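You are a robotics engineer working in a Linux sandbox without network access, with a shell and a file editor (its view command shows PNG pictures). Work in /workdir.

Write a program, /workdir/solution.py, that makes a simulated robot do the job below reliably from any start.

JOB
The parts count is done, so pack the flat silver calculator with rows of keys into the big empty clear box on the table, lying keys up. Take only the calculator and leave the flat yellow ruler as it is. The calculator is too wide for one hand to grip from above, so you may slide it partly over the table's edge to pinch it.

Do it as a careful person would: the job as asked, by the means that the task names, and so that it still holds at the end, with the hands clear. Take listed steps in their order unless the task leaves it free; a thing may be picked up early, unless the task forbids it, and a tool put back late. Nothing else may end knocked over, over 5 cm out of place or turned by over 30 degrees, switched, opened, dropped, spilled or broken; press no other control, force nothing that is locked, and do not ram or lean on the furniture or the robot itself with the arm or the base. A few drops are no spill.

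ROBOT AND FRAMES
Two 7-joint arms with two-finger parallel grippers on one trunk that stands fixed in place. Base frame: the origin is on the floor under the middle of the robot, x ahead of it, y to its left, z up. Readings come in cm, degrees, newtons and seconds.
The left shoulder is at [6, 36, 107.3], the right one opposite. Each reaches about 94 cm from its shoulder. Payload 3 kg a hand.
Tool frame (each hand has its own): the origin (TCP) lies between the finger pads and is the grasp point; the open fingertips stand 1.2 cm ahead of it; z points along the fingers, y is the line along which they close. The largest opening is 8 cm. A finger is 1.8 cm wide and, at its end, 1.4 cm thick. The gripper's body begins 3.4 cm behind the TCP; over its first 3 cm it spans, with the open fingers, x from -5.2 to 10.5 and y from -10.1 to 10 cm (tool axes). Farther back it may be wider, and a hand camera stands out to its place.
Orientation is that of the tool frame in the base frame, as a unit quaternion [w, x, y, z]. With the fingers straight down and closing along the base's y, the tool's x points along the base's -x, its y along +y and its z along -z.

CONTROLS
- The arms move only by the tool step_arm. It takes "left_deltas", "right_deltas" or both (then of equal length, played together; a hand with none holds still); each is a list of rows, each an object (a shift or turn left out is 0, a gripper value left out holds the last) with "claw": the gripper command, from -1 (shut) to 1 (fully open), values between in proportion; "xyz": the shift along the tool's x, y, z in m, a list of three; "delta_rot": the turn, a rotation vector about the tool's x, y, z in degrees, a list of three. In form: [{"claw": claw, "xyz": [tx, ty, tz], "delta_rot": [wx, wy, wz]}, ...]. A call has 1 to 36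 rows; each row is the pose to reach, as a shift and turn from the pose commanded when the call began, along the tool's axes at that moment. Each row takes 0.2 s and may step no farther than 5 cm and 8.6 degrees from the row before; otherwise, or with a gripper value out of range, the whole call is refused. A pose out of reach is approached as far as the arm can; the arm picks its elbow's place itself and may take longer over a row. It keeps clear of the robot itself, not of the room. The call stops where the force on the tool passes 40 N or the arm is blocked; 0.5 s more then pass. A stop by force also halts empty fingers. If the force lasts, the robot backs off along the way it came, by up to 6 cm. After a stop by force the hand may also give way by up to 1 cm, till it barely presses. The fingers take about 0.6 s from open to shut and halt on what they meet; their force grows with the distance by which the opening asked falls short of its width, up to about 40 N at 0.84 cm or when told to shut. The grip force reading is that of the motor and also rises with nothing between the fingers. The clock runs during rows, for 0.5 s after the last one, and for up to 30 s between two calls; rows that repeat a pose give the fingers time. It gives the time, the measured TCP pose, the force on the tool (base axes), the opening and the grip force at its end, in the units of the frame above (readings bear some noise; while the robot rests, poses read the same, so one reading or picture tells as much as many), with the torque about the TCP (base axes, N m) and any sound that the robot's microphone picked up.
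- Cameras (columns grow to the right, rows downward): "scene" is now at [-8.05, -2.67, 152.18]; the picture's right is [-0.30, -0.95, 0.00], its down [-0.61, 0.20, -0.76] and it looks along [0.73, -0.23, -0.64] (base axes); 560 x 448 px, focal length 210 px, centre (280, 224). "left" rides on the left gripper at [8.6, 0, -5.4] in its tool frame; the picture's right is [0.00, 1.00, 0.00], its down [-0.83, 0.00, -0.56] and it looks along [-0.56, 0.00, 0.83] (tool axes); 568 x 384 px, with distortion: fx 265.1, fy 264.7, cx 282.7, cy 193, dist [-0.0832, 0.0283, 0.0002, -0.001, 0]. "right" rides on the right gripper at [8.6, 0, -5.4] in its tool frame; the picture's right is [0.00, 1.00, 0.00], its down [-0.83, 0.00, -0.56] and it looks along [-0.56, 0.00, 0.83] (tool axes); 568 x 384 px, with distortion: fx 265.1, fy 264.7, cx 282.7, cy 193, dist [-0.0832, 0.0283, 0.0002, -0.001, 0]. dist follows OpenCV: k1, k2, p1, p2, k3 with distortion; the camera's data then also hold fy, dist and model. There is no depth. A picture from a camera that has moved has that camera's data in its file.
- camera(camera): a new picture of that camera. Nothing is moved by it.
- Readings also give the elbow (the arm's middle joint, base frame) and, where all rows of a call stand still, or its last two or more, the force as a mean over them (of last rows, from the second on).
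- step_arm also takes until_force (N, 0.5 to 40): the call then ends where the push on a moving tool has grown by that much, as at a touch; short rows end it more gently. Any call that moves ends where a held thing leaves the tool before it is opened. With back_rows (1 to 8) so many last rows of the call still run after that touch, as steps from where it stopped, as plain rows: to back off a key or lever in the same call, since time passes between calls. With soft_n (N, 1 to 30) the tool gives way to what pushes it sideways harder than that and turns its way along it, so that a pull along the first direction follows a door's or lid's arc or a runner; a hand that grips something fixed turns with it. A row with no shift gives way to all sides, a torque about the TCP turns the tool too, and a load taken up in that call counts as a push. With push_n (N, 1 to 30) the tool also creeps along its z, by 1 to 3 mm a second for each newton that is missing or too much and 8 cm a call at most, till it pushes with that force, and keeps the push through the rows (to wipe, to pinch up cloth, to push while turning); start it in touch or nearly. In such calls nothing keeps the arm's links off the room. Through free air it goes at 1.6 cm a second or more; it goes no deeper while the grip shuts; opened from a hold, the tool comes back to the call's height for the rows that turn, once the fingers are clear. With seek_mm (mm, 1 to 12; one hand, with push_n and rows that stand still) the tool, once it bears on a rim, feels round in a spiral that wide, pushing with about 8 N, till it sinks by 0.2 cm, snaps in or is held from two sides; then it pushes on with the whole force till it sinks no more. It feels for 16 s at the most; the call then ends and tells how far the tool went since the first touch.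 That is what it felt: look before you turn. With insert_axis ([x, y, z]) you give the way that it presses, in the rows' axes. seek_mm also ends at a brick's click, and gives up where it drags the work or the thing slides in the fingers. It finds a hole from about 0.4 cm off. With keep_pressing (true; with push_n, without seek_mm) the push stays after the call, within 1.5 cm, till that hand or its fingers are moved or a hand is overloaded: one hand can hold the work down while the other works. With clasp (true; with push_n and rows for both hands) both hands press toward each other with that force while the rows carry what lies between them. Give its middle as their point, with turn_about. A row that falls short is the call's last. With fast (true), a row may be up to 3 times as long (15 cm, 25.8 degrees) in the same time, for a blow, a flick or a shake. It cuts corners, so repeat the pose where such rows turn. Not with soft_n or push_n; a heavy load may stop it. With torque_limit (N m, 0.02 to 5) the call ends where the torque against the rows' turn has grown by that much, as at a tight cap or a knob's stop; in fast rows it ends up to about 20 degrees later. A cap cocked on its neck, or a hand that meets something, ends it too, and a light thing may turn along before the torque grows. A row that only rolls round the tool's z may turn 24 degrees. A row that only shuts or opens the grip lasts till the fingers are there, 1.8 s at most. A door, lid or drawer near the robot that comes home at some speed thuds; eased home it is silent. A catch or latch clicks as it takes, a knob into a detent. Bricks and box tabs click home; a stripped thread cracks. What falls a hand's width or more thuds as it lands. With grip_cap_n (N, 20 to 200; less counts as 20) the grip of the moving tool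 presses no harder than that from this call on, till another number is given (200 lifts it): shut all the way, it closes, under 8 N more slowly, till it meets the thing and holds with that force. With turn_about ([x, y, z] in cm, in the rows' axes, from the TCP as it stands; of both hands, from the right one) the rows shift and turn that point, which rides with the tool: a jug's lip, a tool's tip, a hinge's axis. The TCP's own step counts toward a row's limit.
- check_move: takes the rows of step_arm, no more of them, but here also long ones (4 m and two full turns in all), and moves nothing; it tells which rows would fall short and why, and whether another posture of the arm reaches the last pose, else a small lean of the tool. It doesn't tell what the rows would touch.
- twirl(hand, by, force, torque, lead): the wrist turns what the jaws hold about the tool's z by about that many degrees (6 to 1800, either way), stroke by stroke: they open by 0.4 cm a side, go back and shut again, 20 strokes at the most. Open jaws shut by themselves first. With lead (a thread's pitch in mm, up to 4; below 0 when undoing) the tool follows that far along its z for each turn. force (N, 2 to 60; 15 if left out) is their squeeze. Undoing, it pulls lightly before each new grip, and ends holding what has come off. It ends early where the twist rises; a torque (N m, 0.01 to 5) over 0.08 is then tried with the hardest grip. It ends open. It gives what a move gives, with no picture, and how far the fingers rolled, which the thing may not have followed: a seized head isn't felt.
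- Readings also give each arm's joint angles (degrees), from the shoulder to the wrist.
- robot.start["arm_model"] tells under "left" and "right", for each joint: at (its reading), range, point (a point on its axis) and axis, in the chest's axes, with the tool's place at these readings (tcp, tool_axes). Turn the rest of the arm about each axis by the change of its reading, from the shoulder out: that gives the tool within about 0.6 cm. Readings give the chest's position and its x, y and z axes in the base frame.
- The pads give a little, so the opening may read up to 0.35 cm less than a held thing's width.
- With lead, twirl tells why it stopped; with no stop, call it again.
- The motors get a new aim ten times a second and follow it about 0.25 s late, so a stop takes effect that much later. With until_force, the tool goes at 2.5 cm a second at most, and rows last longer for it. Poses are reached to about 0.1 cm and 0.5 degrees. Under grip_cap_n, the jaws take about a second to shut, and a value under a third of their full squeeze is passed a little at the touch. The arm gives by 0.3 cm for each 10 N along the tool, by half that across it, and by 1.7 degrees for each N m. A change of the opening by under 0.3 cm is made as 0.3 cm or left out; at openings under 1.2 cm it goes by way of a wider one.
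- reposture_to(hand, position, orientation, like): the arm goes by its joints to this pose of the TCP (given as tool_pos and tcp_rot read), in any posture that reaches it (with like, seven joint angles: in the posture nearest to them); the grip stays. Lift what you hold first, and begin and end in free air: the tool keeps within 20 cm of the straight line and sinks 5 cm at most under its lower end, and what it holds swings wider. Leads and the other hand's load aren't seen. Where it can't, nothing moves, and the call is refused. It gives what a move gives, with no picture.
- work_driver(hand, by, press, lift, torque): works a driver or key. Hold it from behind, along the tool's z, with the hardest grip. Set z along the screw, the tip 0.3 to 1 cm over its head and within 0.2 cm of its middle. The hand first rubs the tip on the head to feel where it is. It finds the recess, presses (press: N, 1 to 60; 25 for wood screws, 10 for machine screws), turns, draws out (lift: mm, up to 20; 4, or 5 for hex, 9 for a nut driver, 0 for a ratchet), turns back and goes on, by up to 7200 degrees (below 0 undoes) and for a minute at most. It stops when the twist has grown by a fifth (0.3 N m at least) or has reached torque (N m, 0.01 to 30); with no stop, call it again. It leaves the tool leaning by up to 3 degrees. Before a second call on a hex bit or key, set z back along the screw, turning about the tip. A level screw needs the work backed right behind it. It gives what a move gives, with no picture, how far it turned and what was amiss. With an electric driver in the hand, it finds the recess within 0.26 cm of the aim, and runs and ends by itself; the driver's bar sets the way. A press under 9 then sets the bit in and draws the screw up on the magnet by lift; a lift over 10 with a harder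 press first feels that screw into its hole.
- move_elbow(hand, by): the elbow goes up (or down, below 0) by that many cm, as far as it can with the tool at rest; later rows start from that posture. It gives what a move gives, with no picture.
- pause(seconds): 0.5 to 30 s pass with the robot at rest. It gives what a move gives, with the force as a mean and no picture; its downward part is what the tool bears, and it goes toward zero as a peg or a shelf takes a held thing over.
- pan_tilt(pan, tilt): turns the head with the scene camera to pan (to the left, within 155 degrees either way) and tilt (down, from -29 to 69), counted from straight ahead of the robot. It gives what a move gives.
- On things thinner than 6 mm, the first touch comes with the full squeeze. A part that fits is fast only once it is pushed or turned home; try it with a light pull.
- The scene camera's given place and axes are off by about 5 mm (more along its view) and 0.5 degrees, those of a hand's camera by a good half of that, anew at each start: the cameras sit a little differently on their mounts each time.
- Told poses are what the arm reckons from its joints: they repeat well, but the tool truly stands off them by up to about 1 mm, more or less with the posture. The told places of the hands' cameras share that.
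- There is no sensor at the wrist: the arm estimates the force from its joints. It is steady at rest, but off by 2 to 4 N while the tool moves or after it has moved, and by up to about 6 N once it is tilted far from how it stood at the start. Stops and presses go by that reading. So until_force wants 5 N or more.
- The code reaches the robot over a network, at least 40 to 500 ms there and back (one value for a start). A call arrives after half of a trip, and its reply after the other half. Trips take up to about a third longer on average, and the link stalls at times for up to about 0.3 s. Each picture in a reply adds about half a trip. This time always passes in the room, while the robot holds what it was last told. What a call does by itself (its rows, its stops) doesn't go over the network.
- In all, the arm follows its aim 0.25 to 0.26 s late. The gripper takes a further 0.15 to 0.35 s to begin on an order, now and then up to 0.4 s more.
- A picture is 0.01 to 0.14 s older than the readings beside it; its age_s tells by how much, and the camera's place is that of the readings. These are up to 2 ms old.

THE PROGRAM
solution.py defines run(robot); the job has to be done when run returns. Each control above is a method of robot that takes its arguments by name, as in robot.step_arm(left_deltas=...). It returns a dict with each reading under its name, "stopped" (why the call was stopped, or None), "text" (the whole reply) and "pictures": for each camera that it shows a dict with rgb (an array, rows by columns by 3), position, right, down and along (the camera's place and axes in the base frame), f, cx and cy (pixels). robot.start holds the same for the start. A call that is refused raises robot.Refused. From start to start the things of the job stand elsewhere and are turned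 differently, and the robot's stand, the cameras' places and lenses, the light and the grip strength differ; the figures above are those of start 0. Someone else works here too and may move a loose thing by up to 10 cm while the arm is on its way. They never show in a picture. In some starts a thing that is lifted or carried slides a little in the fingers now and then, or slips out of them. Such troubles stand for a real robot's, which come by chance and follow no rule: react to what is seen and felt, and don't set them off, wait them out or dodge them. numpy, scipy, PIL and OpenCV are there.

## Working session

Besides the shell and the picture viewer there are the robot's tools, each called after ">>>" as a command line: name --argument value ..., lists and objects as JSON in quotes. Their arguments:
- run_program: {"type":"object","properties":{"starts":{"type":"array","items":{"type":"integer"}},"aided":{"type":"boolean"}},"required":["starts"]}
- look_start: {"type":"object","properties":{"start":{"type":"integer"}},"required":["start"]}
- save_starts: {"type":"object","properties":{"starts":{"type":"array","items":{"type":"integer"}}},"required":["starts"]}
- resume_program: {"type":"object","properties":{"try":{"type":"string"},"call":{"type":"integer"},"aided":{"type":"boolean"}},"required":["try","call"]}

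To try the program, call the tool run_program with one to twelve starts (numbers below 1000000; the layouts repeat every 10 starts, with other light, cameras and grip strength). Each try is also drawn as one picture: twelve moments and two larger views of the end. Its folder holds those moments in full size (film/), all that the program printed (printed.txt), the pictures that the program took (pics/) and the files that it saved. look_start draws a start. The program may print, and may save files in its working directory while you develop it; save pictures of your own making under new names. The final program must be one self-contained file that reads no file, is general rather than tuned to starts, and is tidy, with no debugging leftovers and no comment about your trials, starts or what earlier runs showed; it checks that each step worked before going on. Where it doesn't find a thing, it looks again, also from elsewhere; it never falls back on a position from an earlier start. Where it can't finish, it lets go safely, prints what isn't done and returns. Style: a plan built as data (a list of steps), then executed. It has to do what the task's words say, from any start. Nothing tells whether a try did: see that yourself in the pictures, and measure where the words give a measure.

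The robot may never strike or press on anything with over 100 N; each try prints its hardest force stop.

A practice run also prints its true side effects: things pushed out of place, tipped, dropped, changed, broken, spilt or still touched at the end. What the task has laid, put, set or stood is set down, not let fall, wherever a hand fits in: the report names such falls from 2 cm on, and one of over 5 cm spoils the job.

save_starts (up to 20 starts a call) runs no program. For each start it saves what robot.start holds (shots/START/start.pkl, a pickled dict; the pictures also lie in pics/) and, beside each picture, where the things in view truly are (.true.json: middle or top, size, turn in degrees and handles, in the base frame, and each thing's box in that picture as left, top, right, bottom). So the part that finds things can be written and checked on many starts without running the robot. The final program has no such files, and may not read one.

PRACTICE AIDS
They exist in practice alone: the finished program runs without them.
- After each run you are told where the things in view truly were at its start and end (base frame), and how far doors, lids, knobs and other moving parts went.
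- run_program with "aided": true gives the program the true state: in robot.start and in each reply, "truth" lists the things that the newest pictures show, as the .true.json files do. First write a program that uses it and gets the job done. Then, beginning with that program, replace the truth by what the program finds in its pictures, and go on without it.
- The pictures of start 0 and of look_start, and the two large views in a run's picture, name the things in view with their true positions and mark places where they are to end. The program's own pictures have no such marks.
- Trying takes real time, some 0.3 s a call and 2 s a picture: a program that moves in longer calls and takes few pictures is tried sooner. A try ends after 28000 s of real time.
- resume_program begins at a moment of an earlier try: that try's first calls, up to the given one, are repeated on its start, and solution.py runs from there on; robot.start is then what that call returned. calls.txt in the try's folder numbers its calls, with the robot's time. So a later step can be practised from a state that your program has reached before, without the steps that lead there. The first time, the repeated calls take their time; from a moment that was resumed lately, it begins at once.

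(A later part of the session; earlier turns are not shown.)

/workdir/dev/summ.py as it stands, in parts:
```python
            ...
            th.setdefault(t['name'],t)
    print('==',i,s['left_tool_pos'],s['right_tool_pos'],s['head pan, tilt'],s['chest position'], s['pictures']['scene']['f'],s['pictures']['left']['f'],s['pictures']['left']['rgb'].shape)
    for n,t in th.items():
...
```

View /workdir/dev/m0.png

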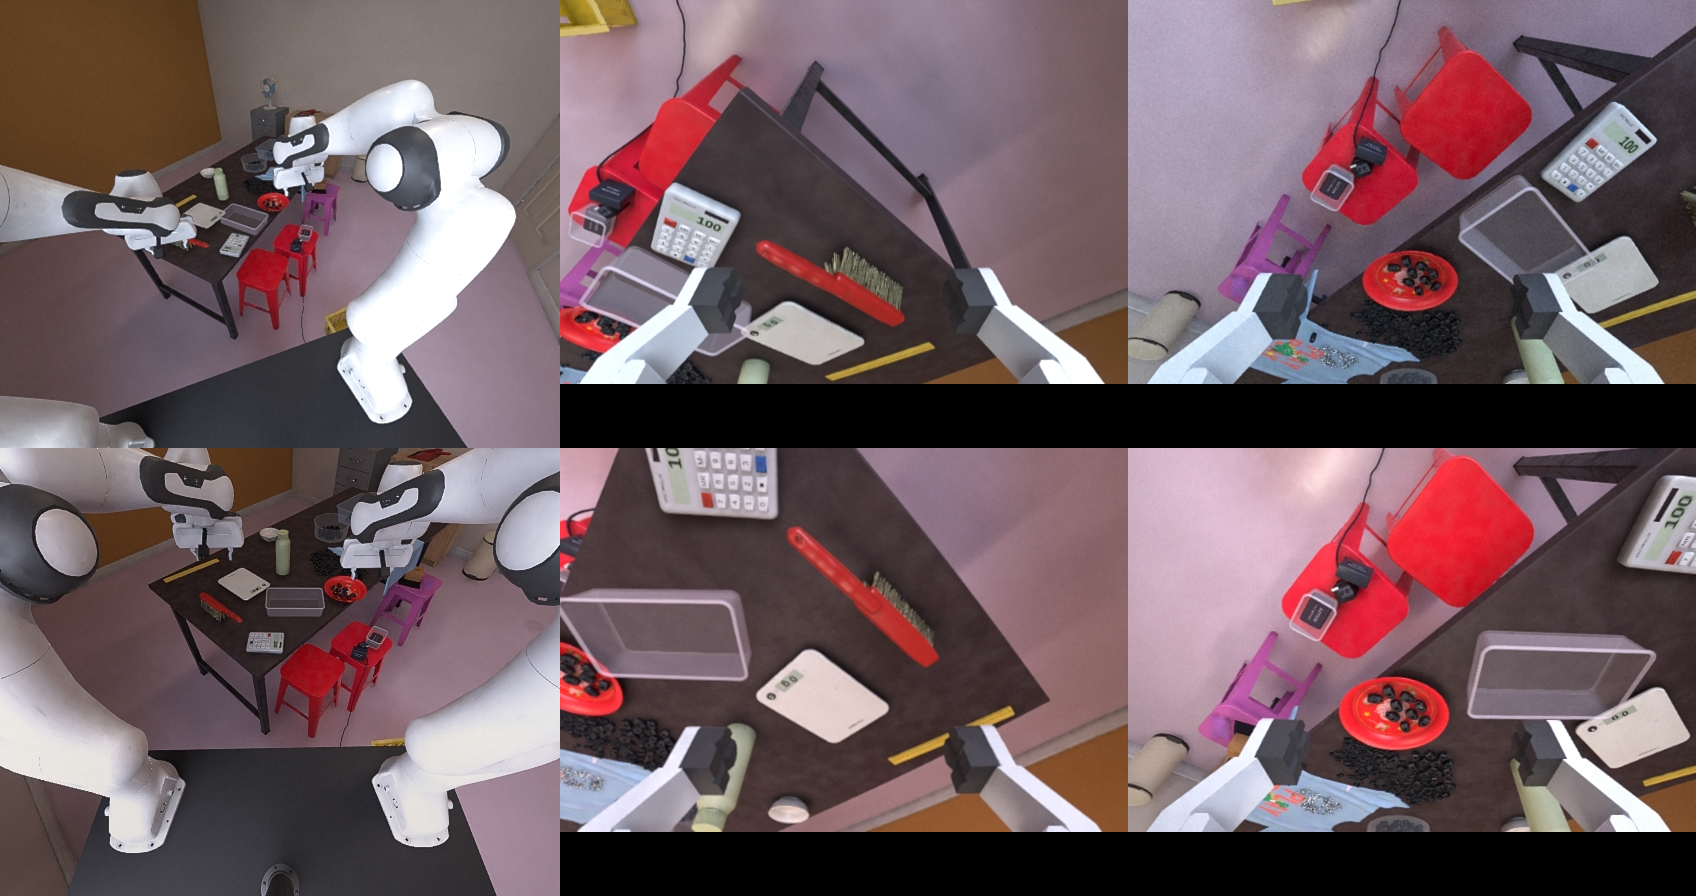

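View /workdir/dev/m2.png

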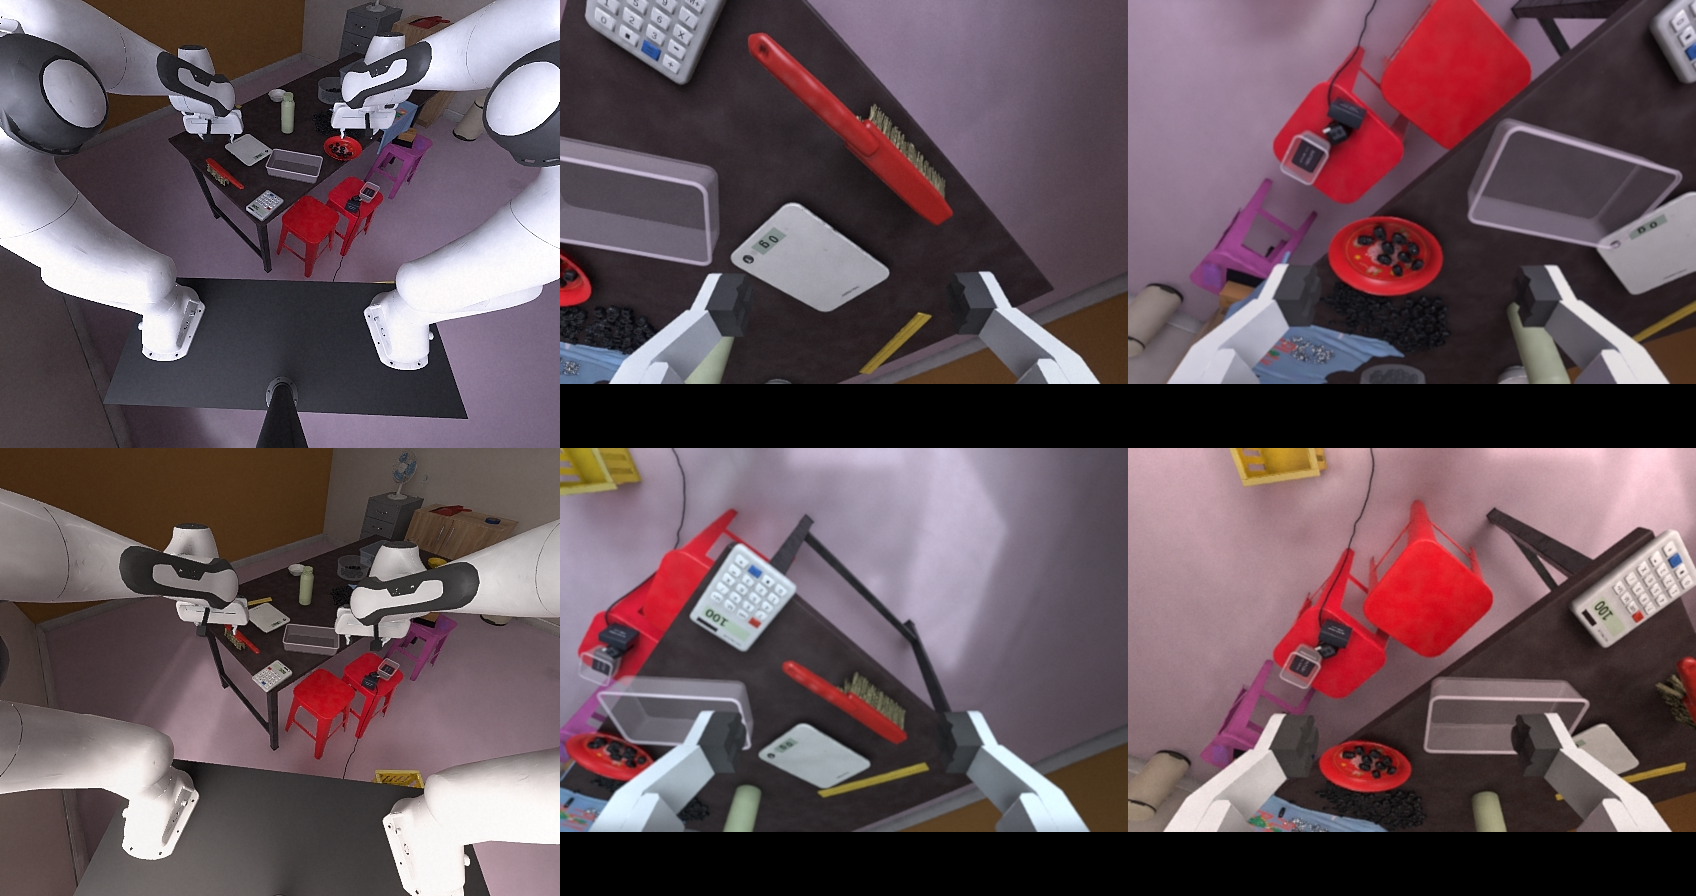

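View /workdir/dev/m4.png

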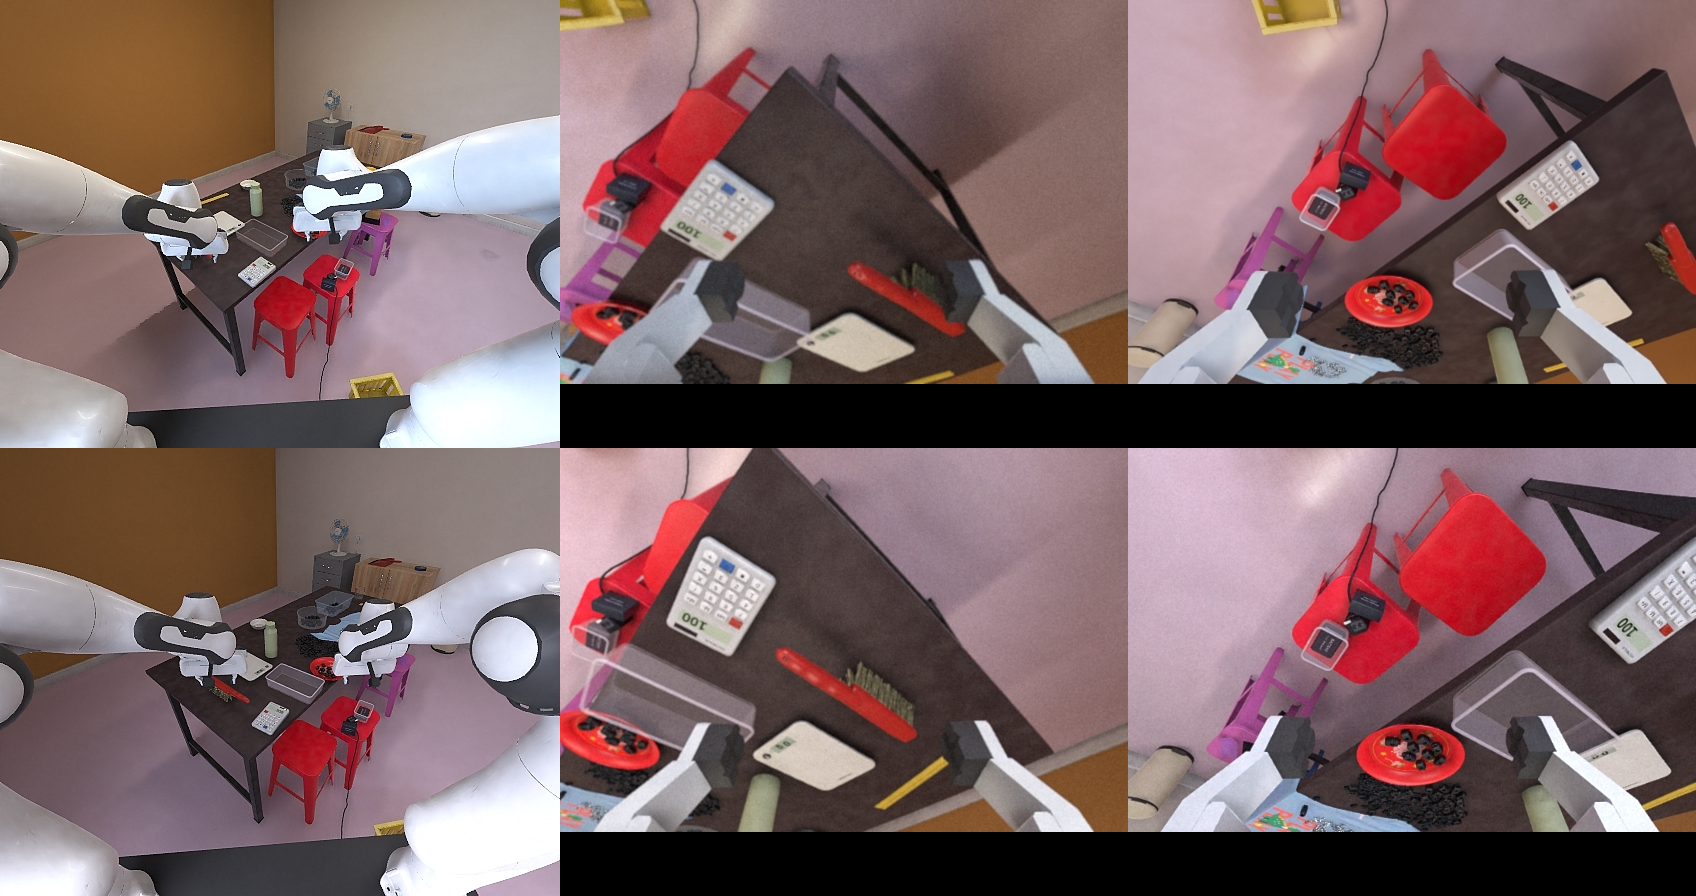

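View /workdir/dev/m6.png

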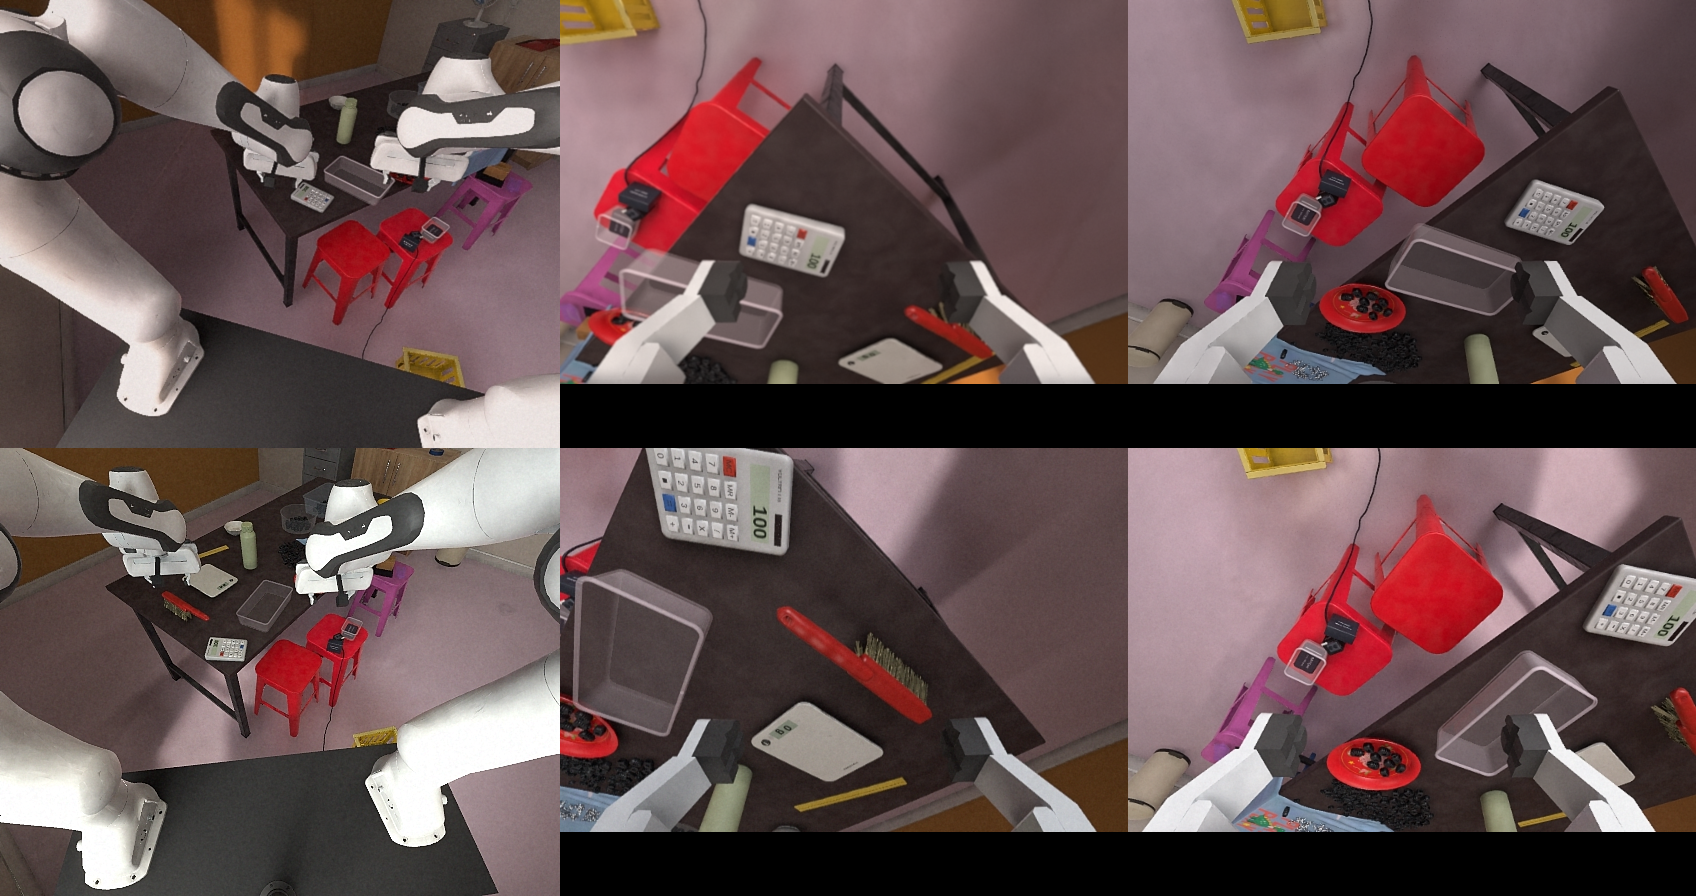

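View /workdir/dev/m8.png

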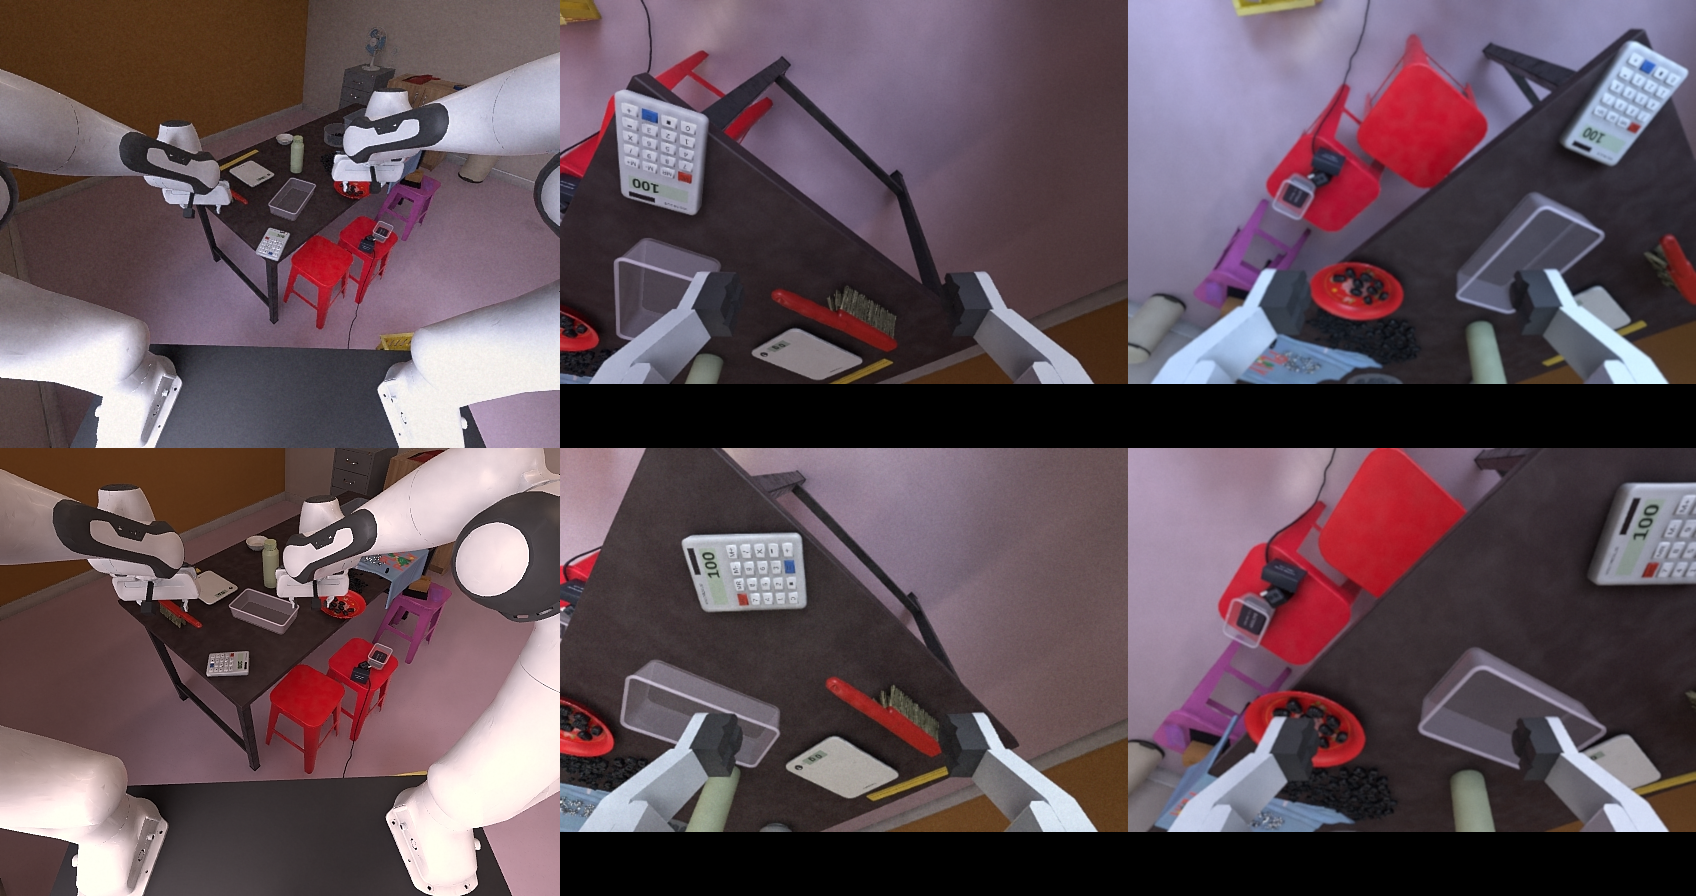

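```bash
cd /workdir; cat > dev/common.py <<'E'
import pickle, json, numpy as np, cv2
def load(i): return pickle.load(open(f'/workdir/shots/{i}/start.pkl','rb'))
def truth(i):
    th={}
    for c in ['scene','left','right']:
        for t in json.load(open(f'/workdir/shots/{i}/pics/000_{c}.true.json'))['things']:
            th.setdefault(t['name'],t)
    return th
def project(p,P):
    d=np.asarray(P,float)-np.asarray(p['position'])
    z=d@np.asarray(p['along']); zz=np.maximum(z,1e-3)
    x=d@np.asarray(p['right'])/zz; y=d@np.asarray(p['down'])/zz
    r2=x*x+y*y
    if p.get('dist') is not None:
        k1,k2,p1,p2,k3=p['dist']
        g=1+k1*r2+k2*r2**2+k3*r2**3
        x,y=x*g+2*p1*x*y+p2*(r2+2*x*x), y*g+p1*(r2+2*y*y)+2*p2*x*y
    u=p['cx']+p['f']*x; v=p['cy']+p.get('fy',p['f'])*y
    bad=(z<1)|(r2>4)
    return np.stack([np.where(bad,-1e4,u),np.where(bad,-1e4,v)],-1)
def top(p,z,x0=30,x1=130,y0=-50,y1=55,res=0.25):
    xs=np.arange(x1,x0,-res); ys=np.arange(y1,y0,-res)
    X,Y=np.meshgrid(xs,ys,indexing='ij')
    uv=project(p,np.stack([X,Y,np.full_like(X,z)],-1)).astype(np.float32)
    return cv2.remap(p['rgb'],uv[...,0],uv[...,1],cv2.INTER_LINEAR)
E
cat > dev/tops.py <<'E'
from common import *
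ims=[]
for i in range(10):
    s=load(i)
    a=top(s['pictures']['scene'],75,res=0.3)
    a=np.clip((a/255.)**0.7*255,0,255).astype(np.uint8)
    for x in range(40,130,10): cv2.line(a,(0,int((130-x)/.3)),(6,int((130-x)/.3)),(0,255,0)); cv2.putText(a,str(x),(8,int((130-x)/.3)+3),0,0.3,(0,255,0))
    for y in range(-40,55,10): cv2.line(a,(int((55-y)/.3),a.shape[0]-6),(int((55-y)/.3),a.shape[0]),(0,255,0)); cv2.putText(a,str(y),(int((55-y)/.3)-6,a.shape[0]-8),0,0.3,(0,255,0))
    ims.append(a)
cv2.imwrite('tops.png',np.vstack([np.hstack(ims[:5]),np.hstack(ims[5:])])[:,:,::-1])
E
cd dev; python3 tops.py
```

```text
(no output)
```

View /workdir/dev/tops.png

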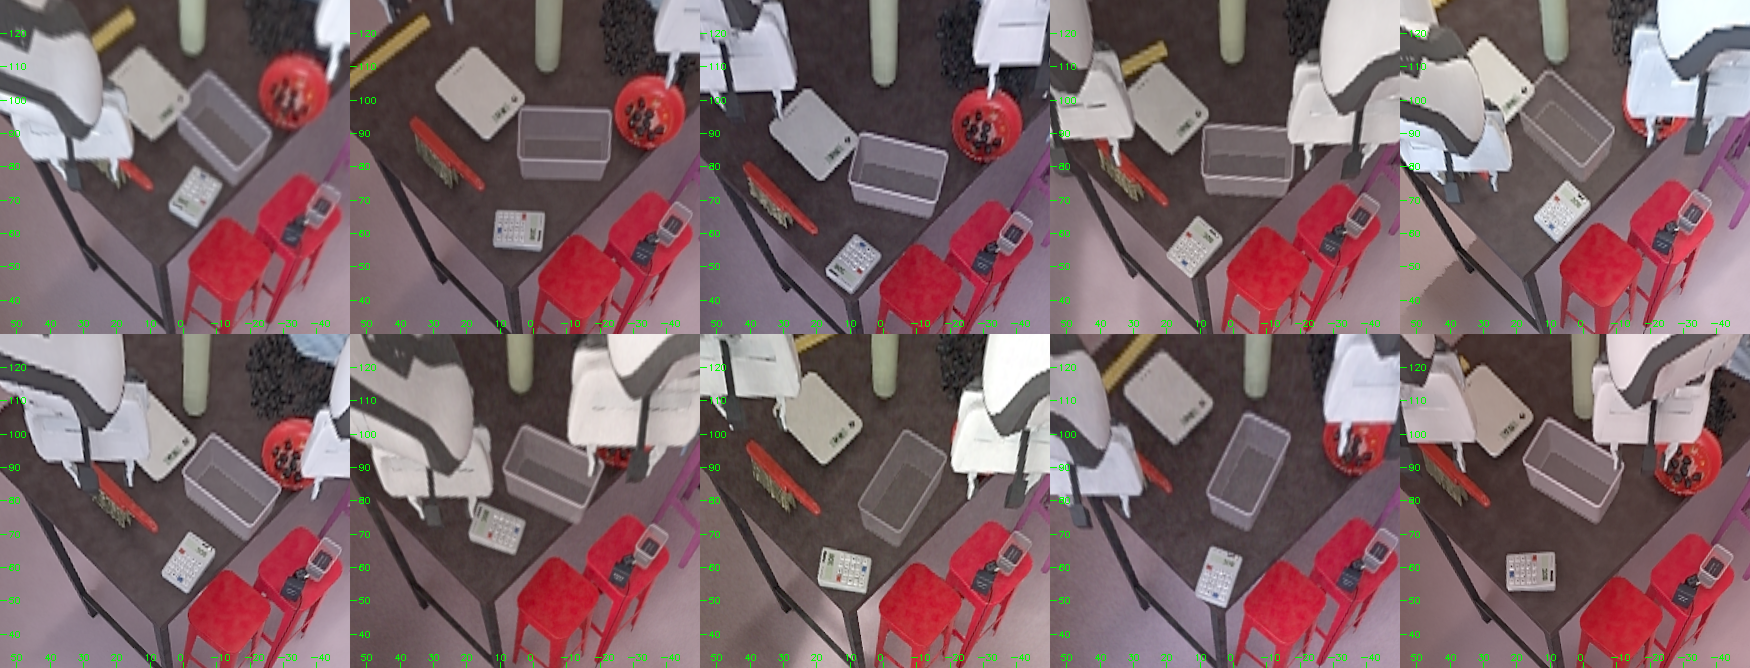

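```bash
cd /workdir/dev; cat > kin.py <<'E'
import numpy as np
from scipy.spatial.transform import Rotation as Rot
def rodr(a,t):
    K=np.array([[0,-a[2],a[1]],[a[2],0,-a[0]],[-a[1],a[0],0]])
    return np.eye(3)+np.sin(t)*K+(1-np.cos(t))*K@K
class Kin:
    def __init__(s,start,hand):
        m=start['arm_model'][hand]
        C=np.array(start['chest axes']).T; c=np.array(start['chest position'])
        s.at=np.radians(m['at']); s.lim=np.radians(m['range'])
        s.pt=np.array(m['point'])@C.T+c; s.ax=np.array(m['axis'])@C.T
        s.ax/=np.linalg.norm(s.ax,axis=1)[:,None]
        s.tcp=C@m['tcp']+c; s.R=Rot.from_matrix(C@np.array(m['tool_axes']).T).as_matrix()
    def fk(s,q):
        R=np.eye(3); t=np.zeros(3); P=[];A=[]
        for i in range(7):
            P.append(R@s.pt[i]+t); A.append(R@s.ax[i])
            r=rodr(s.ax[i],q[i]-s.at[i])
            t=t+R@(s.pt[i]-r@s.pt[i]); R=R@r
        return R@s.tcp+t,R@s.R,np.array(P),np.array(A)
    def ik(s,p,R,q,it=60,center=0.0):
        q=q.copy(); mid=s.lim.mean(1); half=(s.lim[:,1]-s.lim[:,0])/2
        for k in range(it):
            x,Q,P,A=s.fk(q)
            e=np.r_[(p-x)/30,Rot.from_matrix(R@Q.T).as_rotvec()]
            if np.linalg.norm(e)<1e-3 and (center==0 or k>it//2): return q
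            J=np.vstack([np.cross(A,x-P).T/30,A.T])
            Ji=J.T@np.linalg.inv(J@J.T+1e-3*np.eye(6))
            d=Ji@e
            if center and k<=it//2:
                u=(q-mid)/half
                d+=(np.eye(7)-Ji@J)@(-center*u**5)
            d*=min(1,0.4/np.abs(d).max())
            q=np.clip(q+d,s.lim[:,0],s.lim[:,1])
        return None
    def margin(s,q): return np.degrees(np.minimum(q-s.lim[:,0],s.lim[:,1]-q).min())
def tool(head,pitch,up):
    h=np.radians(head);p=np.radians(pitch)
    z=np.array([np.cos(h)*np.cos(p),np.sin(h)*np.cos(p),-np.sin(p)])
    y=up*np.array([np.cos(h)*np.sin(p),np.sin(h)*np.sin(p),np.cos(p)])
    return np.c_[np.cross(y,z),y,z]
E
cat > feas.py <<'E'
from common import *; from kin import *
s=load(0); rng=np.random.default_rng(0)
K={h:Kin(s,h) for h in('left','right')}
def best(k,p,R,n=8):
    b=None
    for i in range(n):
        q0=k.at+(rng.normal(size=7)*0.7 if i else 0); q0=np.clip(q0,k.lim[:,0],k.lim[:,1])
        q=k.ik(np.array(p,float),R,q0,center=0.5)
        if q is not None:
            el=k.fk(q)[2][3]
            if el[2]<95: continue
            if b is None or k.margin(q)>k.margin(b): b=q
    return b
for hand in K:
  for name,head,ps in(('Ledge',-45,[(46,16,76),(56,26,76),(60,20,76)]),('Redge',45,[(46,2,76),(56,-8,76),(56,6,76),(64,-11,76)])):
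    for up in(1,-1):
        for p in ps:
            q=best(K[hand],p,tool(head,0,up))
            print(hand,name,up,p,None if q is None else (np.degrees(q).round().tolist(),round(K[hand].margin(q)),K[hand].fk(q)[2][3].round().tolist()))
for hand in K:
  for up in(1,-1):
    for c in[(72,-4),(86,-12),(86,4)]:
        o=[]
        for head in range(-120,121,20):
            d=np.array([np.cos(np.radians(head)),np.sin(np.radians(head))])
            ms=[]
            for back,z,pitch in((0,86,42),(-2,78,70)):
                q=best(K[hand],np.r_[c+d*back,z],tool(head,pitch,up),4)
                ms.append(-1 if q is None else K[hand].margin(q))
            o.append(f'{head}:{min(ms):.0f}')
        print(hand,up,c,' '.join(o))
E
time python3 feas.py
```

```text
left Ledge 1 (46, 16, 76) ([-51.0, 65.0, 39.0, 145.0, 118.0, 65.0, 56.0], 29, [30.0, 57.0, 115.0])
left Ledge 1 (56, 26, 76) ([-51.0, 58.0, 36.0, 132.0, 110.0, 63.0, 76.0], 41, [29.0, 56.0, 118.0])
left Ledge 1 (60, 20, 76) ([-47.0, 65.0, 43.0, 125.0, 115.0, 56.0, 72.0], 34, [31.0, 55.0, 115.0])
left Ledge -1 (46, 16, 76) ([-35.0, 55.0, 30.0, 146.0, 125.0, 79.0, -117.0], 28, [33.0, 50.0, 120.0])
left Ledge -1 (56, 26, 76) ([-29.0, 49.0, 18.0, 134.0, 119.0, 79.0, -97.0], 40, [32.0, 48.0, 122.0])
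left Ledge -1 (60, 20, 76) ([-31.0, 55.0, 29.0, 127.0, 123.0, 69.0, -101.0], 41, [34.0, 48.0, 120.0])
left Redge 1 (46, 2, 76) ([62.0, 57.0, 1.0, 102.0, -74.0, 97.0, 71.0], 42, [20.0, 8.0, 117.0])
left Redge 1 (56, -8, 76) ([60.0, 75.0, 0.0, 66.0, -78.0, 99.0, 52.0], 24, [22.0, 8.0, 108.0])
left Redge 1 (56, 6, 76) ([55.0, 59.0, -3.0, 99.0, -81.0, 90.0, 67.0], 40, [24.0, 11.0, 116.0])
left Redge 1 (64, -11, 76) None
left Redge -1 (46, 2, 76) ([50.0, 59.0, 14.0, 102.0, -82.0, 106.0, -108.0], 40, [24.0, 11.0, 117.0])
left Redge -1 (56, -8, 76) ([57.0, 75.0, 5.0, 66.0, -83.0, 102.0, -128.0], 24, [23.0, 8.0, 108.0])
left Redge -1 (56, 6, 76) ([37.0, 61.0, 17.0, 98.0, -95.0, 104.0, -112.0], 38, [30.0, 15.0, 116.0])
left Redge -1 (64, -11, 76) None
right Ledge 1 (46, 16, 76) ([70.0, 83.0, 2.0, 51.0, -73.0, 109.0, -133.0], 16, [17.0, -5.0, 103.0])
right Ledge 1 (56, 26, 76) None
right Ledge 1 (60, 20, 76) None
right Ledge -1 (46, 16, 76) ([72.0, 83.0, -1.0, 51.0, -70.0, 108.0, 47.0], 16, [16.0, -5.0, 103.0])
right Ledge -1 (56, 26, 76) None
right Ledge -1 (60, 20, 76) None
right Redge 1 (46, 2, 76) ([-25.0, 74.0, 46.0, 133.0, 141.0, 72.0, -134.0], 23, [37.0, -44.0, 110.0])
right Redge 1 (56, -8, 76) ([-33.0, 66.0, 42.0, 127.0, 132.0, 63.0, -118.0], 32, [35.0, -48.0, 115.0])
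right Redge 1 (56, 6, 76) ([-18.0, 76.0, 48.0, 115.0, 144.0, 61.0, -128.0], 20, [38.0, -40.0, 110.0])
right Redge 1 (64, -11, 76) ([-30.0, 65.0, 40.0, 116.0, 128.0, 58.0, -108.0], 34, [36.0, -47.0, 115.0])
right Redge -1 (46, 2, 76) ([-28.0, 77.0, 47.0, 133.0, 140.0, 70.0, 43.0], 22, [37.0, -46.0, 109.0])
right Redge -1 (56, -8, 76) ([-38.0, 71.0, 46.0, 127.0, 129.0, 59.0, 58.0], 28, [35.0, -51.0, 112.0])
right Redge -1 (56, 6, 76) ([-20.0, 78.0, 50.0, 115.0, 143.0, 59.0, 50.0], 21, [38.0, -41.0, 109.0])
right Redge -1 (64, -11, 76) ([-38.0, 73.0, 48.0, 115.0, 123.0, 50.0, 67.0], 26, [35.0, -51.0, 111.0])
left 1 (72, -4) -120:-1 -100:-1 -80:27 -60:34 -40:16 -20:45 0:45 20:43 40:39 60:31 80:-1 100:-1 120:-1
left 1 (86, -12) -120:-1 -100:-1 -80:-1 -60:-1 -40:-1 -20:-1 0:-1 20:-1 40:-1 60:-1 80:-1 100:-1 120:-1
left 1 (86, 4) -120:-1 -100:-1 -80:-1 -60:18 -40:26 -20:27 0:25 20:-1 40:-1 60:-1 80:-1 100:-1 120:-1
left -1 (72, -4) -120:32 -100:39 -80:43 -60:46 -40:45 -20:33 0:22 20:-1 40:-1 60:-1 80:-1 100:-1 120:-1
left -1 (86, -12) -120:-1 -100:-1 -80:-1 -60:-1 -40:-1 -20:-1 0:-1 20:-1 40:-1 60:-1 80:-1 100:-1 120:-1
left -1 (86, 4) -120:-1 -100:-1 -80:-1 -60:19 -40:26 -20:24 0:17 20:-1 40:-1 60:-1 80:-1 100:-1 120:-1
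right 1 (72, -4) -120:-1 -100:-1 -80:29 -60:40 -40:42 -20:10 0:33 20:9 40:15 60:51 80:49 100:45 120:40
right 1 (86, -12) -120:-1 -100:-1 -80:-1 -60:-1 -40:-1 -20:6 0:24 20:32 40:34 60:30 80:16 100:-1 120:-1
right 1 (86, 4) -120:-1 -100:-1 -80:-1 -60:-1 -40:-1 -20:-1 0:-1 20:-1 40:-1 60:-1 80:-1 100:-1 120:-1
right -1 (72, -4) -120:-1 -100:-1 -80:30 -60:43 -40:47 -20:50 0:51 20:41 40:38 60:34 80:29 100:-1 120:-1
right -1 (86, -12) -120:-1 -100:-1 -80:-1 -60:-1 -40:24 -20:32 0:34 20:34 40:29 60:27 80:15 100:-1 120:-1
right -1 (86, 4) -120:-1 -100:-1 -80:-1 -60:-1 -40:-1 -20:-1 0:-1 20:-1 40:-1 60:-1 80:-1 100:-1 120:-1
real	0m18.624s
user	0m18.346s
sys	0m0.153s
```

```bash
cd /workdir/dev; cat > lib.py <<'E'
import numpy as np, cv2
from scipy.spatial.transform import Rotation as Rot
np.set_printoptions(precision=2, suppress=True)
UP=np.array([0,0,1.])
def unit(deg): return np.array([np.cos(np.radians(deg)),np.sin(np.radians(deg)),0.])
def turn(axis,deg): return Rot.from_rotvec(np.asarray(axis,float)*np.radians(deg)).as_matrix()
def tool(head,pitch,up):
    h=np.radians(head);p=np.radians(pitch)
    z=np.array([np.cos(h)*np.cos(p),np.sin(h)*np.cos(p),-np.sin(p)])
    y=up*np.array([np.cos(h)*np.sin(p),np.sin(h)*np.sin(p),np.cos(p)])
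    return np.c_[np.cross(y,z),y,z]
def down(yaw): return turn(UP,yaw)@np.diag([-1.,1,-1])
def lookdown(yaw,tilt=34): return down(yaw)@turn([0,1,0],tilt)
class Bot:
    def __init__(s,robot):
        s.robot=robot; s.r=robot.start
    def pose(s,h):
        w,x,y,z=s.r[h+'_tcp_rot']
        return np.array(s.r[h+'_tool_pos'],float),Rot.from_quat([x,y,z,w]).as_matrix()
    def note(s,r):
        if 'left_tool_pos' in r: s.r=r
        return r
    def line(s,a,b,cm=4,deg=7):
        rv=Rot.from_matrix(a[1].T@b[1]).as_rotvec()
        n=max(1,int(np.ceil(max(np.linalg.norm(b[0]-a[0])/cm,np.degrees(np.linalg.norm(rv))/deg))))
        return [(a[0]+(b[0]-a[0])*k/n,a[1]@Rot.from_rotvec(rv*k/n).as_matrix()) for k in range(1,n+1)]
    def rows(s,h,path,claw=None):
        p,R=s.pose(h); out=[]
        for i,(q,Q) in enumerate(path):
            row={'xyz':(R.T@(q-p)/100).tolist(),'delta_rot':Rot.from_matrix(R.T@Q).as_rotvec(degrees=True).tolist()}
            if claw is not None: row['claw']=float(claw if np.isscalar(claw) else claw[i])
            out.append(row)
        return out
    def play(s,h,path,claw=None,**kw):
        for i in range(0,len(path),36):
            c=claw if claw is None or np.isscalar(claw) else claw[i:i+36]
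            r=s.note(s.robot.step_arm(**{h+'_deltas':s.rows(h,path[i:i+36],c)},**kw))
            if r['stopped']: break
        return r
    def go(s,h,p,R=None,claw=None,cm=4,deg=7,**kw):
        a=s.pose(h)
        r=s.play(h,s.line(a,(np.array(p,float),a[1] if R is None else R),cm,deg),claw,**kw)
        b=s.pose(h)
        print('go',h,np.array(p),'err',b[0]-p,'rot',round(np.degrees(Rot.from_matrix(b[1].T@(a[1] if R is None else R)).magnitude()),1),'F',r[h+'_wrist_force'],'q',r[h+'_joint angles'],r['stopped'])
        return r
    def truth(s,cam='scene'):
        r=s.robot.camera(camera=cam)
        return {t['name']:t for t in r.get('truth',[])}
E
cat > e1.py <<'E'
def run(robot):
    b=Bot(robot)
    T={t['name']:t for t in robot.start['truth']}
    c=np.array(T['calculator']['centre']); yaw=T['calculator']['yaw']
    r=b.go('left',[72,30,112],lookdown(0)@turn([1,0,0],0))
    print(r.keys(), r['pictures'].keys()); print(r['text'])
    robot.camera(camera='left')
    R=down((yaw+90)%180-90)
    b.go('right',[c[0],c[1],88],R,claw=1)
    b.go('right',[c[0],c[1],79.5],R)
    r=b.go('right',[c[0],c[1],76.5],R,until_force=5,cm=0.3)
    print(r['text'])
    def show():
        t=b.truth('left').get('calculator'); print('calc',t, b.pose('right')[0], b.r['right_wrist_force'])
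    show()
    p,R=b.pose('right')
    r=b.play('right',[(p,R)]*3,push_n=8); print(r['text']); show()
    p,R=b.pose('right')
    r=b.go('right',p+[4,0,0],R,cm=0.5,push_n=8); show()
    p,R=b.pose('right')
    r=b.go('right',p,turn(UP,40)@R,deg=3,push_n=8); show()
    p,R=b.pose('right')
    r=b.go('right',p+[-3,0,0],turn(UP,-40)@R,deg=3,push_n=15); show()
    p,R=b.pose('right')
    b.go('right',p+[0,0,10]); show()
E
cat lib.py e1.py > ../solution.py
```

```text
(no output)
```

>>> run_program --starts '[1]' --aided true

```text
start 1: the program ran to its end; ended at 27 s after 16 calls; force stops 0; side effects: none; picture: runs/002_start1/film.png
truly, at the start (base frame, cm): calculator middle [59.0, 4.7, 76.0], turned 175.0 degrees; clear box top [80.8, -8.1, 75.4], turned 88.0 degrees; ruler middle [112.3, 44.5, 75.1], turned 128.0 degrees; hand brush middle [74.8, 23.9, 78.9], turned 45.0 degrees; finished cord lock middle [86.1, -33.9, 76.0], turned 114.0 degrees; finished cord lock middle [87.4, -30.8, 76.0], turned 143.0 degrees; cord lock button middle [87.9, -30.2, 76.0], slid to -0.0 (shut 0.0, open 0.4); cord lock button middle [88.0, -35.8, 76.0], slid to -0.0 (shut 0.0, open 0.4); finished cord lock middle [87.9, -36.5, 76.0], turned 171.0 degrees; cord lock button middle [89.3, -28.5, 76.0], slid to -0.0 (shut 0.0, open 0.4); finished cord lock middle [89.6, -32.7, 76.0], turned 120.0 degrees; finished cord lock middle [90.0, -28.1, 76.0], turned -63.0 degrees; big clear box middle [80.8, -8.1, 77.7], turned 88.0 degrees; cord lock button middle [90.3, -32.3, 76.0], slid to -0.0 (shut 0.0, open 0.4); finished cord lock middle [92.0, -29.9, 76.0], turned 131.0 degrees; red plate middle [91.9, -33.1, 76.1], turned -45.0 degrees
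truly, at the end (base frame, cm): calculator middle [60.5, 4.6, 76.0], turned 168.0 degrees; clear box top [80.8, -8.1, 75.4], turned 88.0 degrees; ruler middle [112.3, 44.5, 75.1], turned 128.0 degrees; big clear box middle [80.8, -8.1, 77.7], turned 88.0 degrees; hand brush middle [75.5, 24.3, 78.9], turned 47.0 degrees; kitchen scale tare button middle [95.9, 6.1, 76.9], slid to -0.0 (shut 0.0, open 0.2); kitchen scale middle [98.1, 16.1, 75.9], turned -45.0 degrees
truly, parts that move: cord lock button slides from 0 (shut) to 4 (open) mm: -0 at the start, -0 to -0 on the way, -0 at the end; kitchen scale tare button slides from 0 (shut) to 2 (open) mm: -0 at the start, -0 to -0 on the way, -0 at the end
 lies on the row's line, as far along as the tool got
calc {'name': 'calculator', 'centre': [59.0, 4.7, 76.0], 'size': [10.0, 14.5, 2.0], 'yaw': 175.0, 'tilt': 0, 'foot_top_z': [75.0, 77.0]} [58.99  4.67 78.18] [-1.7, 0.4, 0.1]
time_s: 11.7
left_tool_pos: [70.89, 27.93, 111.09]
left_tcp_rot: [-0.234, -0.001, 0.972, 0.0]
left_wrist_force: [0.5, -0.4, -0.8]
left_mean force: [0.54, -0.44, -0.77]
left_ft_torque: [-0.11, 0.22, -0.06]
left_opening: 8.0
left_finger_force: 0.1
left_joint angles: [5.3, 56.5, 2.6, 22.3, 1.5, 128.2, 8.0]
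left_elbow: [36.7, 32.82, 117.89]
right_tool_pos: [59.0, 4.71, 78.11]
right_tcp_rot: [-0.001, 0.045, 0.999, -0.004]
right_wrist_force: [-3.7, -0.3, 7.8]
right_mean force: [-2.99, -0.3, 6.4]
right_ft_torque: [-0.58, 0.1, -0.11]
right_opening: 8.0
right_finger_force: 0.1
right_joint angles: [30.4, 44.9, 7.8, 97.4, -9.2, 38.7, 48.3]
right_elbow: [29.69, -20.81, 123.9]
right joints allow a turn about the tool's z of: [100.0, -280.0]
chest position: [-0.02, 0.01, 107.29]
chest axes: [[1.0, 0.0, 0.0002], [0.0, 1.0, 0.0], [-0.0002, 0.0, 1.0]]
head pan, tilt: [-1.3, 54.1]
calc {'name': 'calculator', 'centre': [59.0, 4.7, 76.0], 'size': [10.0, 14.5, 2.0], 'yaw': 174.0, 'tilt': 0, 'foot_top_z': [75.0, 77.0]} [59.    4.71 78.11] [-3.7, -0.3, 7.8]
go right [63.    4.71 78.11] err [-0.09  0.13  0.  ] rot 0.0 F [-3.4, -1.3, 9.2] q [29.3, 49.8, 7.5, 88.0, -8.8, 43.1, 45.8] None
calc {'name': 'calculator', 'centre': [62.9, 4.9, 76.0], 'size': [10.0, 14.5, 2.0], 'yaw': 175.0, 'tilt': 0, 'foot_top_z': [75.0, 77.0]} [62.91  4.84 78.11] [-3.4, -1.3, 9.2]
go right [62.91  4.84 78.11] err [ 0.09 -0.03 -0.05] rot 0.5 F [-1.4, 0.0, 8.7] q [23.7, 50.6, 14.3, 88.0, -17.3, 43.4, 10.8] None
calc {'name': 'calculator', 'centre': [65.0, 5.4, 76.0], 'size': [10.0, 14.5, 2.0], 'yaw': -167.0, 'tilt': 0, 'foot_top_z': [75.0, 77.0]} [63.    4.81 78.06] [-1.4, 0.0, 8.7]
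go right [60.    4.81 78.06] err [ 0.22  0.04 -0.04] rot 0.8 F [2.4, -0.2, 13.6] q [31.2, 46.6, 6.7, 94.0, -9.1, 40.6, 47.3] None
calc {'name': 'calculator', 'centre': [60.9, 4.7, 76.0], 'size': [10.0, 14.5, 2.0], 'yaw': 168.0, 'tilt': 0, 'foot_top_z': [75.0, 77.0]} [60.22  4.85 78.02] [2.4, -0.2, 13.6]
go right [60.22  4.85 88.02] err [-0.21 -0.41 -1.  ] rot 1.4 F [-0.5, 0.9, -3.2] q [29.3, 36.0, 8.5, 97.7, -6.7, 46.9, 45.6] None
calc {'name': 'calculator', 'centre': [60.5, 4.6, 76.0], 'size': [10.0, 14.5, 2.0], 'yaw': 168.0, 'tilt': 0, 'foot_top_z': [75.0, 77.0]} [60.01  4.44 87.02] [-0.5, 0.9, -3.2]
```

```bash
cd /workdir/runs/002_start1; ls . pics film; cat calls.txt | cut -c1-150; head -62 printed.txt | cut -c1-330 | grep -v -E "^(left|chest|head)"
```

```text
.:
calls.txt
film
film.png
pics
printed.txt
solution.py

film:
00_0s.png
01_0s.png
02_6s.png
03_6s.png
04_12s.png
05_12s.png
06_19s.png
07_19s.png
08_26s.png
09_26s.png
10_27s.png
11_27s.png

pics:
000_left.json
000_left.png
000_right.json
000_right.png
000_scene.json
000_scene.png
002_left.json
002_left.png
007_left.json
007_left.png
010_left.json
010_left.png
012_left.json
012_left.png
015_left.json
015_left.png
017_left.json
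017_left.png
020_left.json
020_left.png
1 2.2 s step_arm
2 2.6 s camera
3 5.8 s step_arm
4 7.3 s step_arm
5 9.6 s step_arm
6 10.0 s camera
7 11.7 s step_arm
8 12.2 s camera
9 14.9 s step_arm
10 15.4 s camera
11 19.4 s step_arm
12 19.8 s camera
13 23.7 s step_arm
14 24.1 s camera
15 25.8 s step_arm
16 26.2 s camera
go left [ 72  30 112] err [-1.09 -2.02 -0.91] rot 6.9 F [0.8, -0.8, -0.4] q [5.2, 56.3, 2.6, 22.6, 1.5, 128.0, 7.9] None
dict_keys(['stopped', 'text', 'time_s', 'left_tool_pos', 'left_tcp_rot', 'left_wrist_force', 'left_ft_torque', 'left_opening', 'left_finger_force', 'left_joint angles', 'left_elbow', 'left hand out of reach, approached as far as the arm can', 'right_tool_pos', 'right_tcp_rot', 'right_wrist_force', 'right_ft_torque', 'right_openi
time_s: 2.2
right_tool_pos: [61.61, -30.1, 103.8]
right_tcp_rot: [0.001, 0.001, 1.0, 0.0]
right_wrist_force: [0.5, 1.2, -1.2]
right_ft_torque: [-0.14, 0.01, 0.06]
right_opening: 8.0
right_finger_force: 0.0
right_joint angles: [4.8, 3.8, 1.2, 118.9, -0.1, 57.2, 6.2]
right_elbow: [16.3, -34.92, 138.3]
go right [59.   4.7 88. ] err [ 0.02  0.09 -0.02] rot 0.6 F [0.3, -0.2, -1.0] q [29.1, 34.4, 9.7, 98.9, -7.8, 47.7, 47.4] None
go right [59.   4.7 79.5] err [-0.04 -0.02  0.03] rot 0.5 F [-0.4, 0.6, -1.0] q [29.8, 43.0, 8.4, 98.7, -8.8, 38.5, 47.8] None
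go right [59.   4.7 76.5] err [-0.01 -0.03  1.68] rot 0.3 F [-1.7, 0.4, 0.1] q [30.0, 44.6, 8.1, 98.1, -9.0, 37.6, 48.0] stopped in row 7 (right hand): the force on the tool changed by as much as was asked; the commanded pose now lies on the row's line, as far along as the tool got
time_s: 9.6
right_tool_pos: [58.99, 4.67, 78.18]
right_tcp_rot: [0.002, 0.044, 0.999, 0.002]
right_wrist_force: [-1.7, 0.4, 0.1]
right_ft_torque: [-0.07, 0.05, -0.1]
right_opening: 8.0
right_finger_force: 0.0
right_joint angles: [30.0, 44.6, 8.1, 98.1, -9.0, 37.6, 48.0]
right_elbow: [29.71, -21.0, 124.09]
right joints allow a turn about the tool's z of: [100.0, -280.0]
stopped in row 7 (right hand): the force on the tool changed by as much as was asked; the commanded pose now lies on the row's line, as far along as the tool got
calc {'name': 'calculator', 'centre': [59.0, 4.7, 76.0], 'size': [10.0, 14.5, 2.0], 'yaw': 175.0, 'tilt': 0, 'foot_top_z': [75.0, 77.0]} [58.99  4.67 78.18] [-1.7, 0.4, 0.1]
time_s: 11.7
right_tool_pos: [59.0, 4.71, 78.11]
right_tcp_rot: [-0.001, 0.045, 0.999, -0.004]
```

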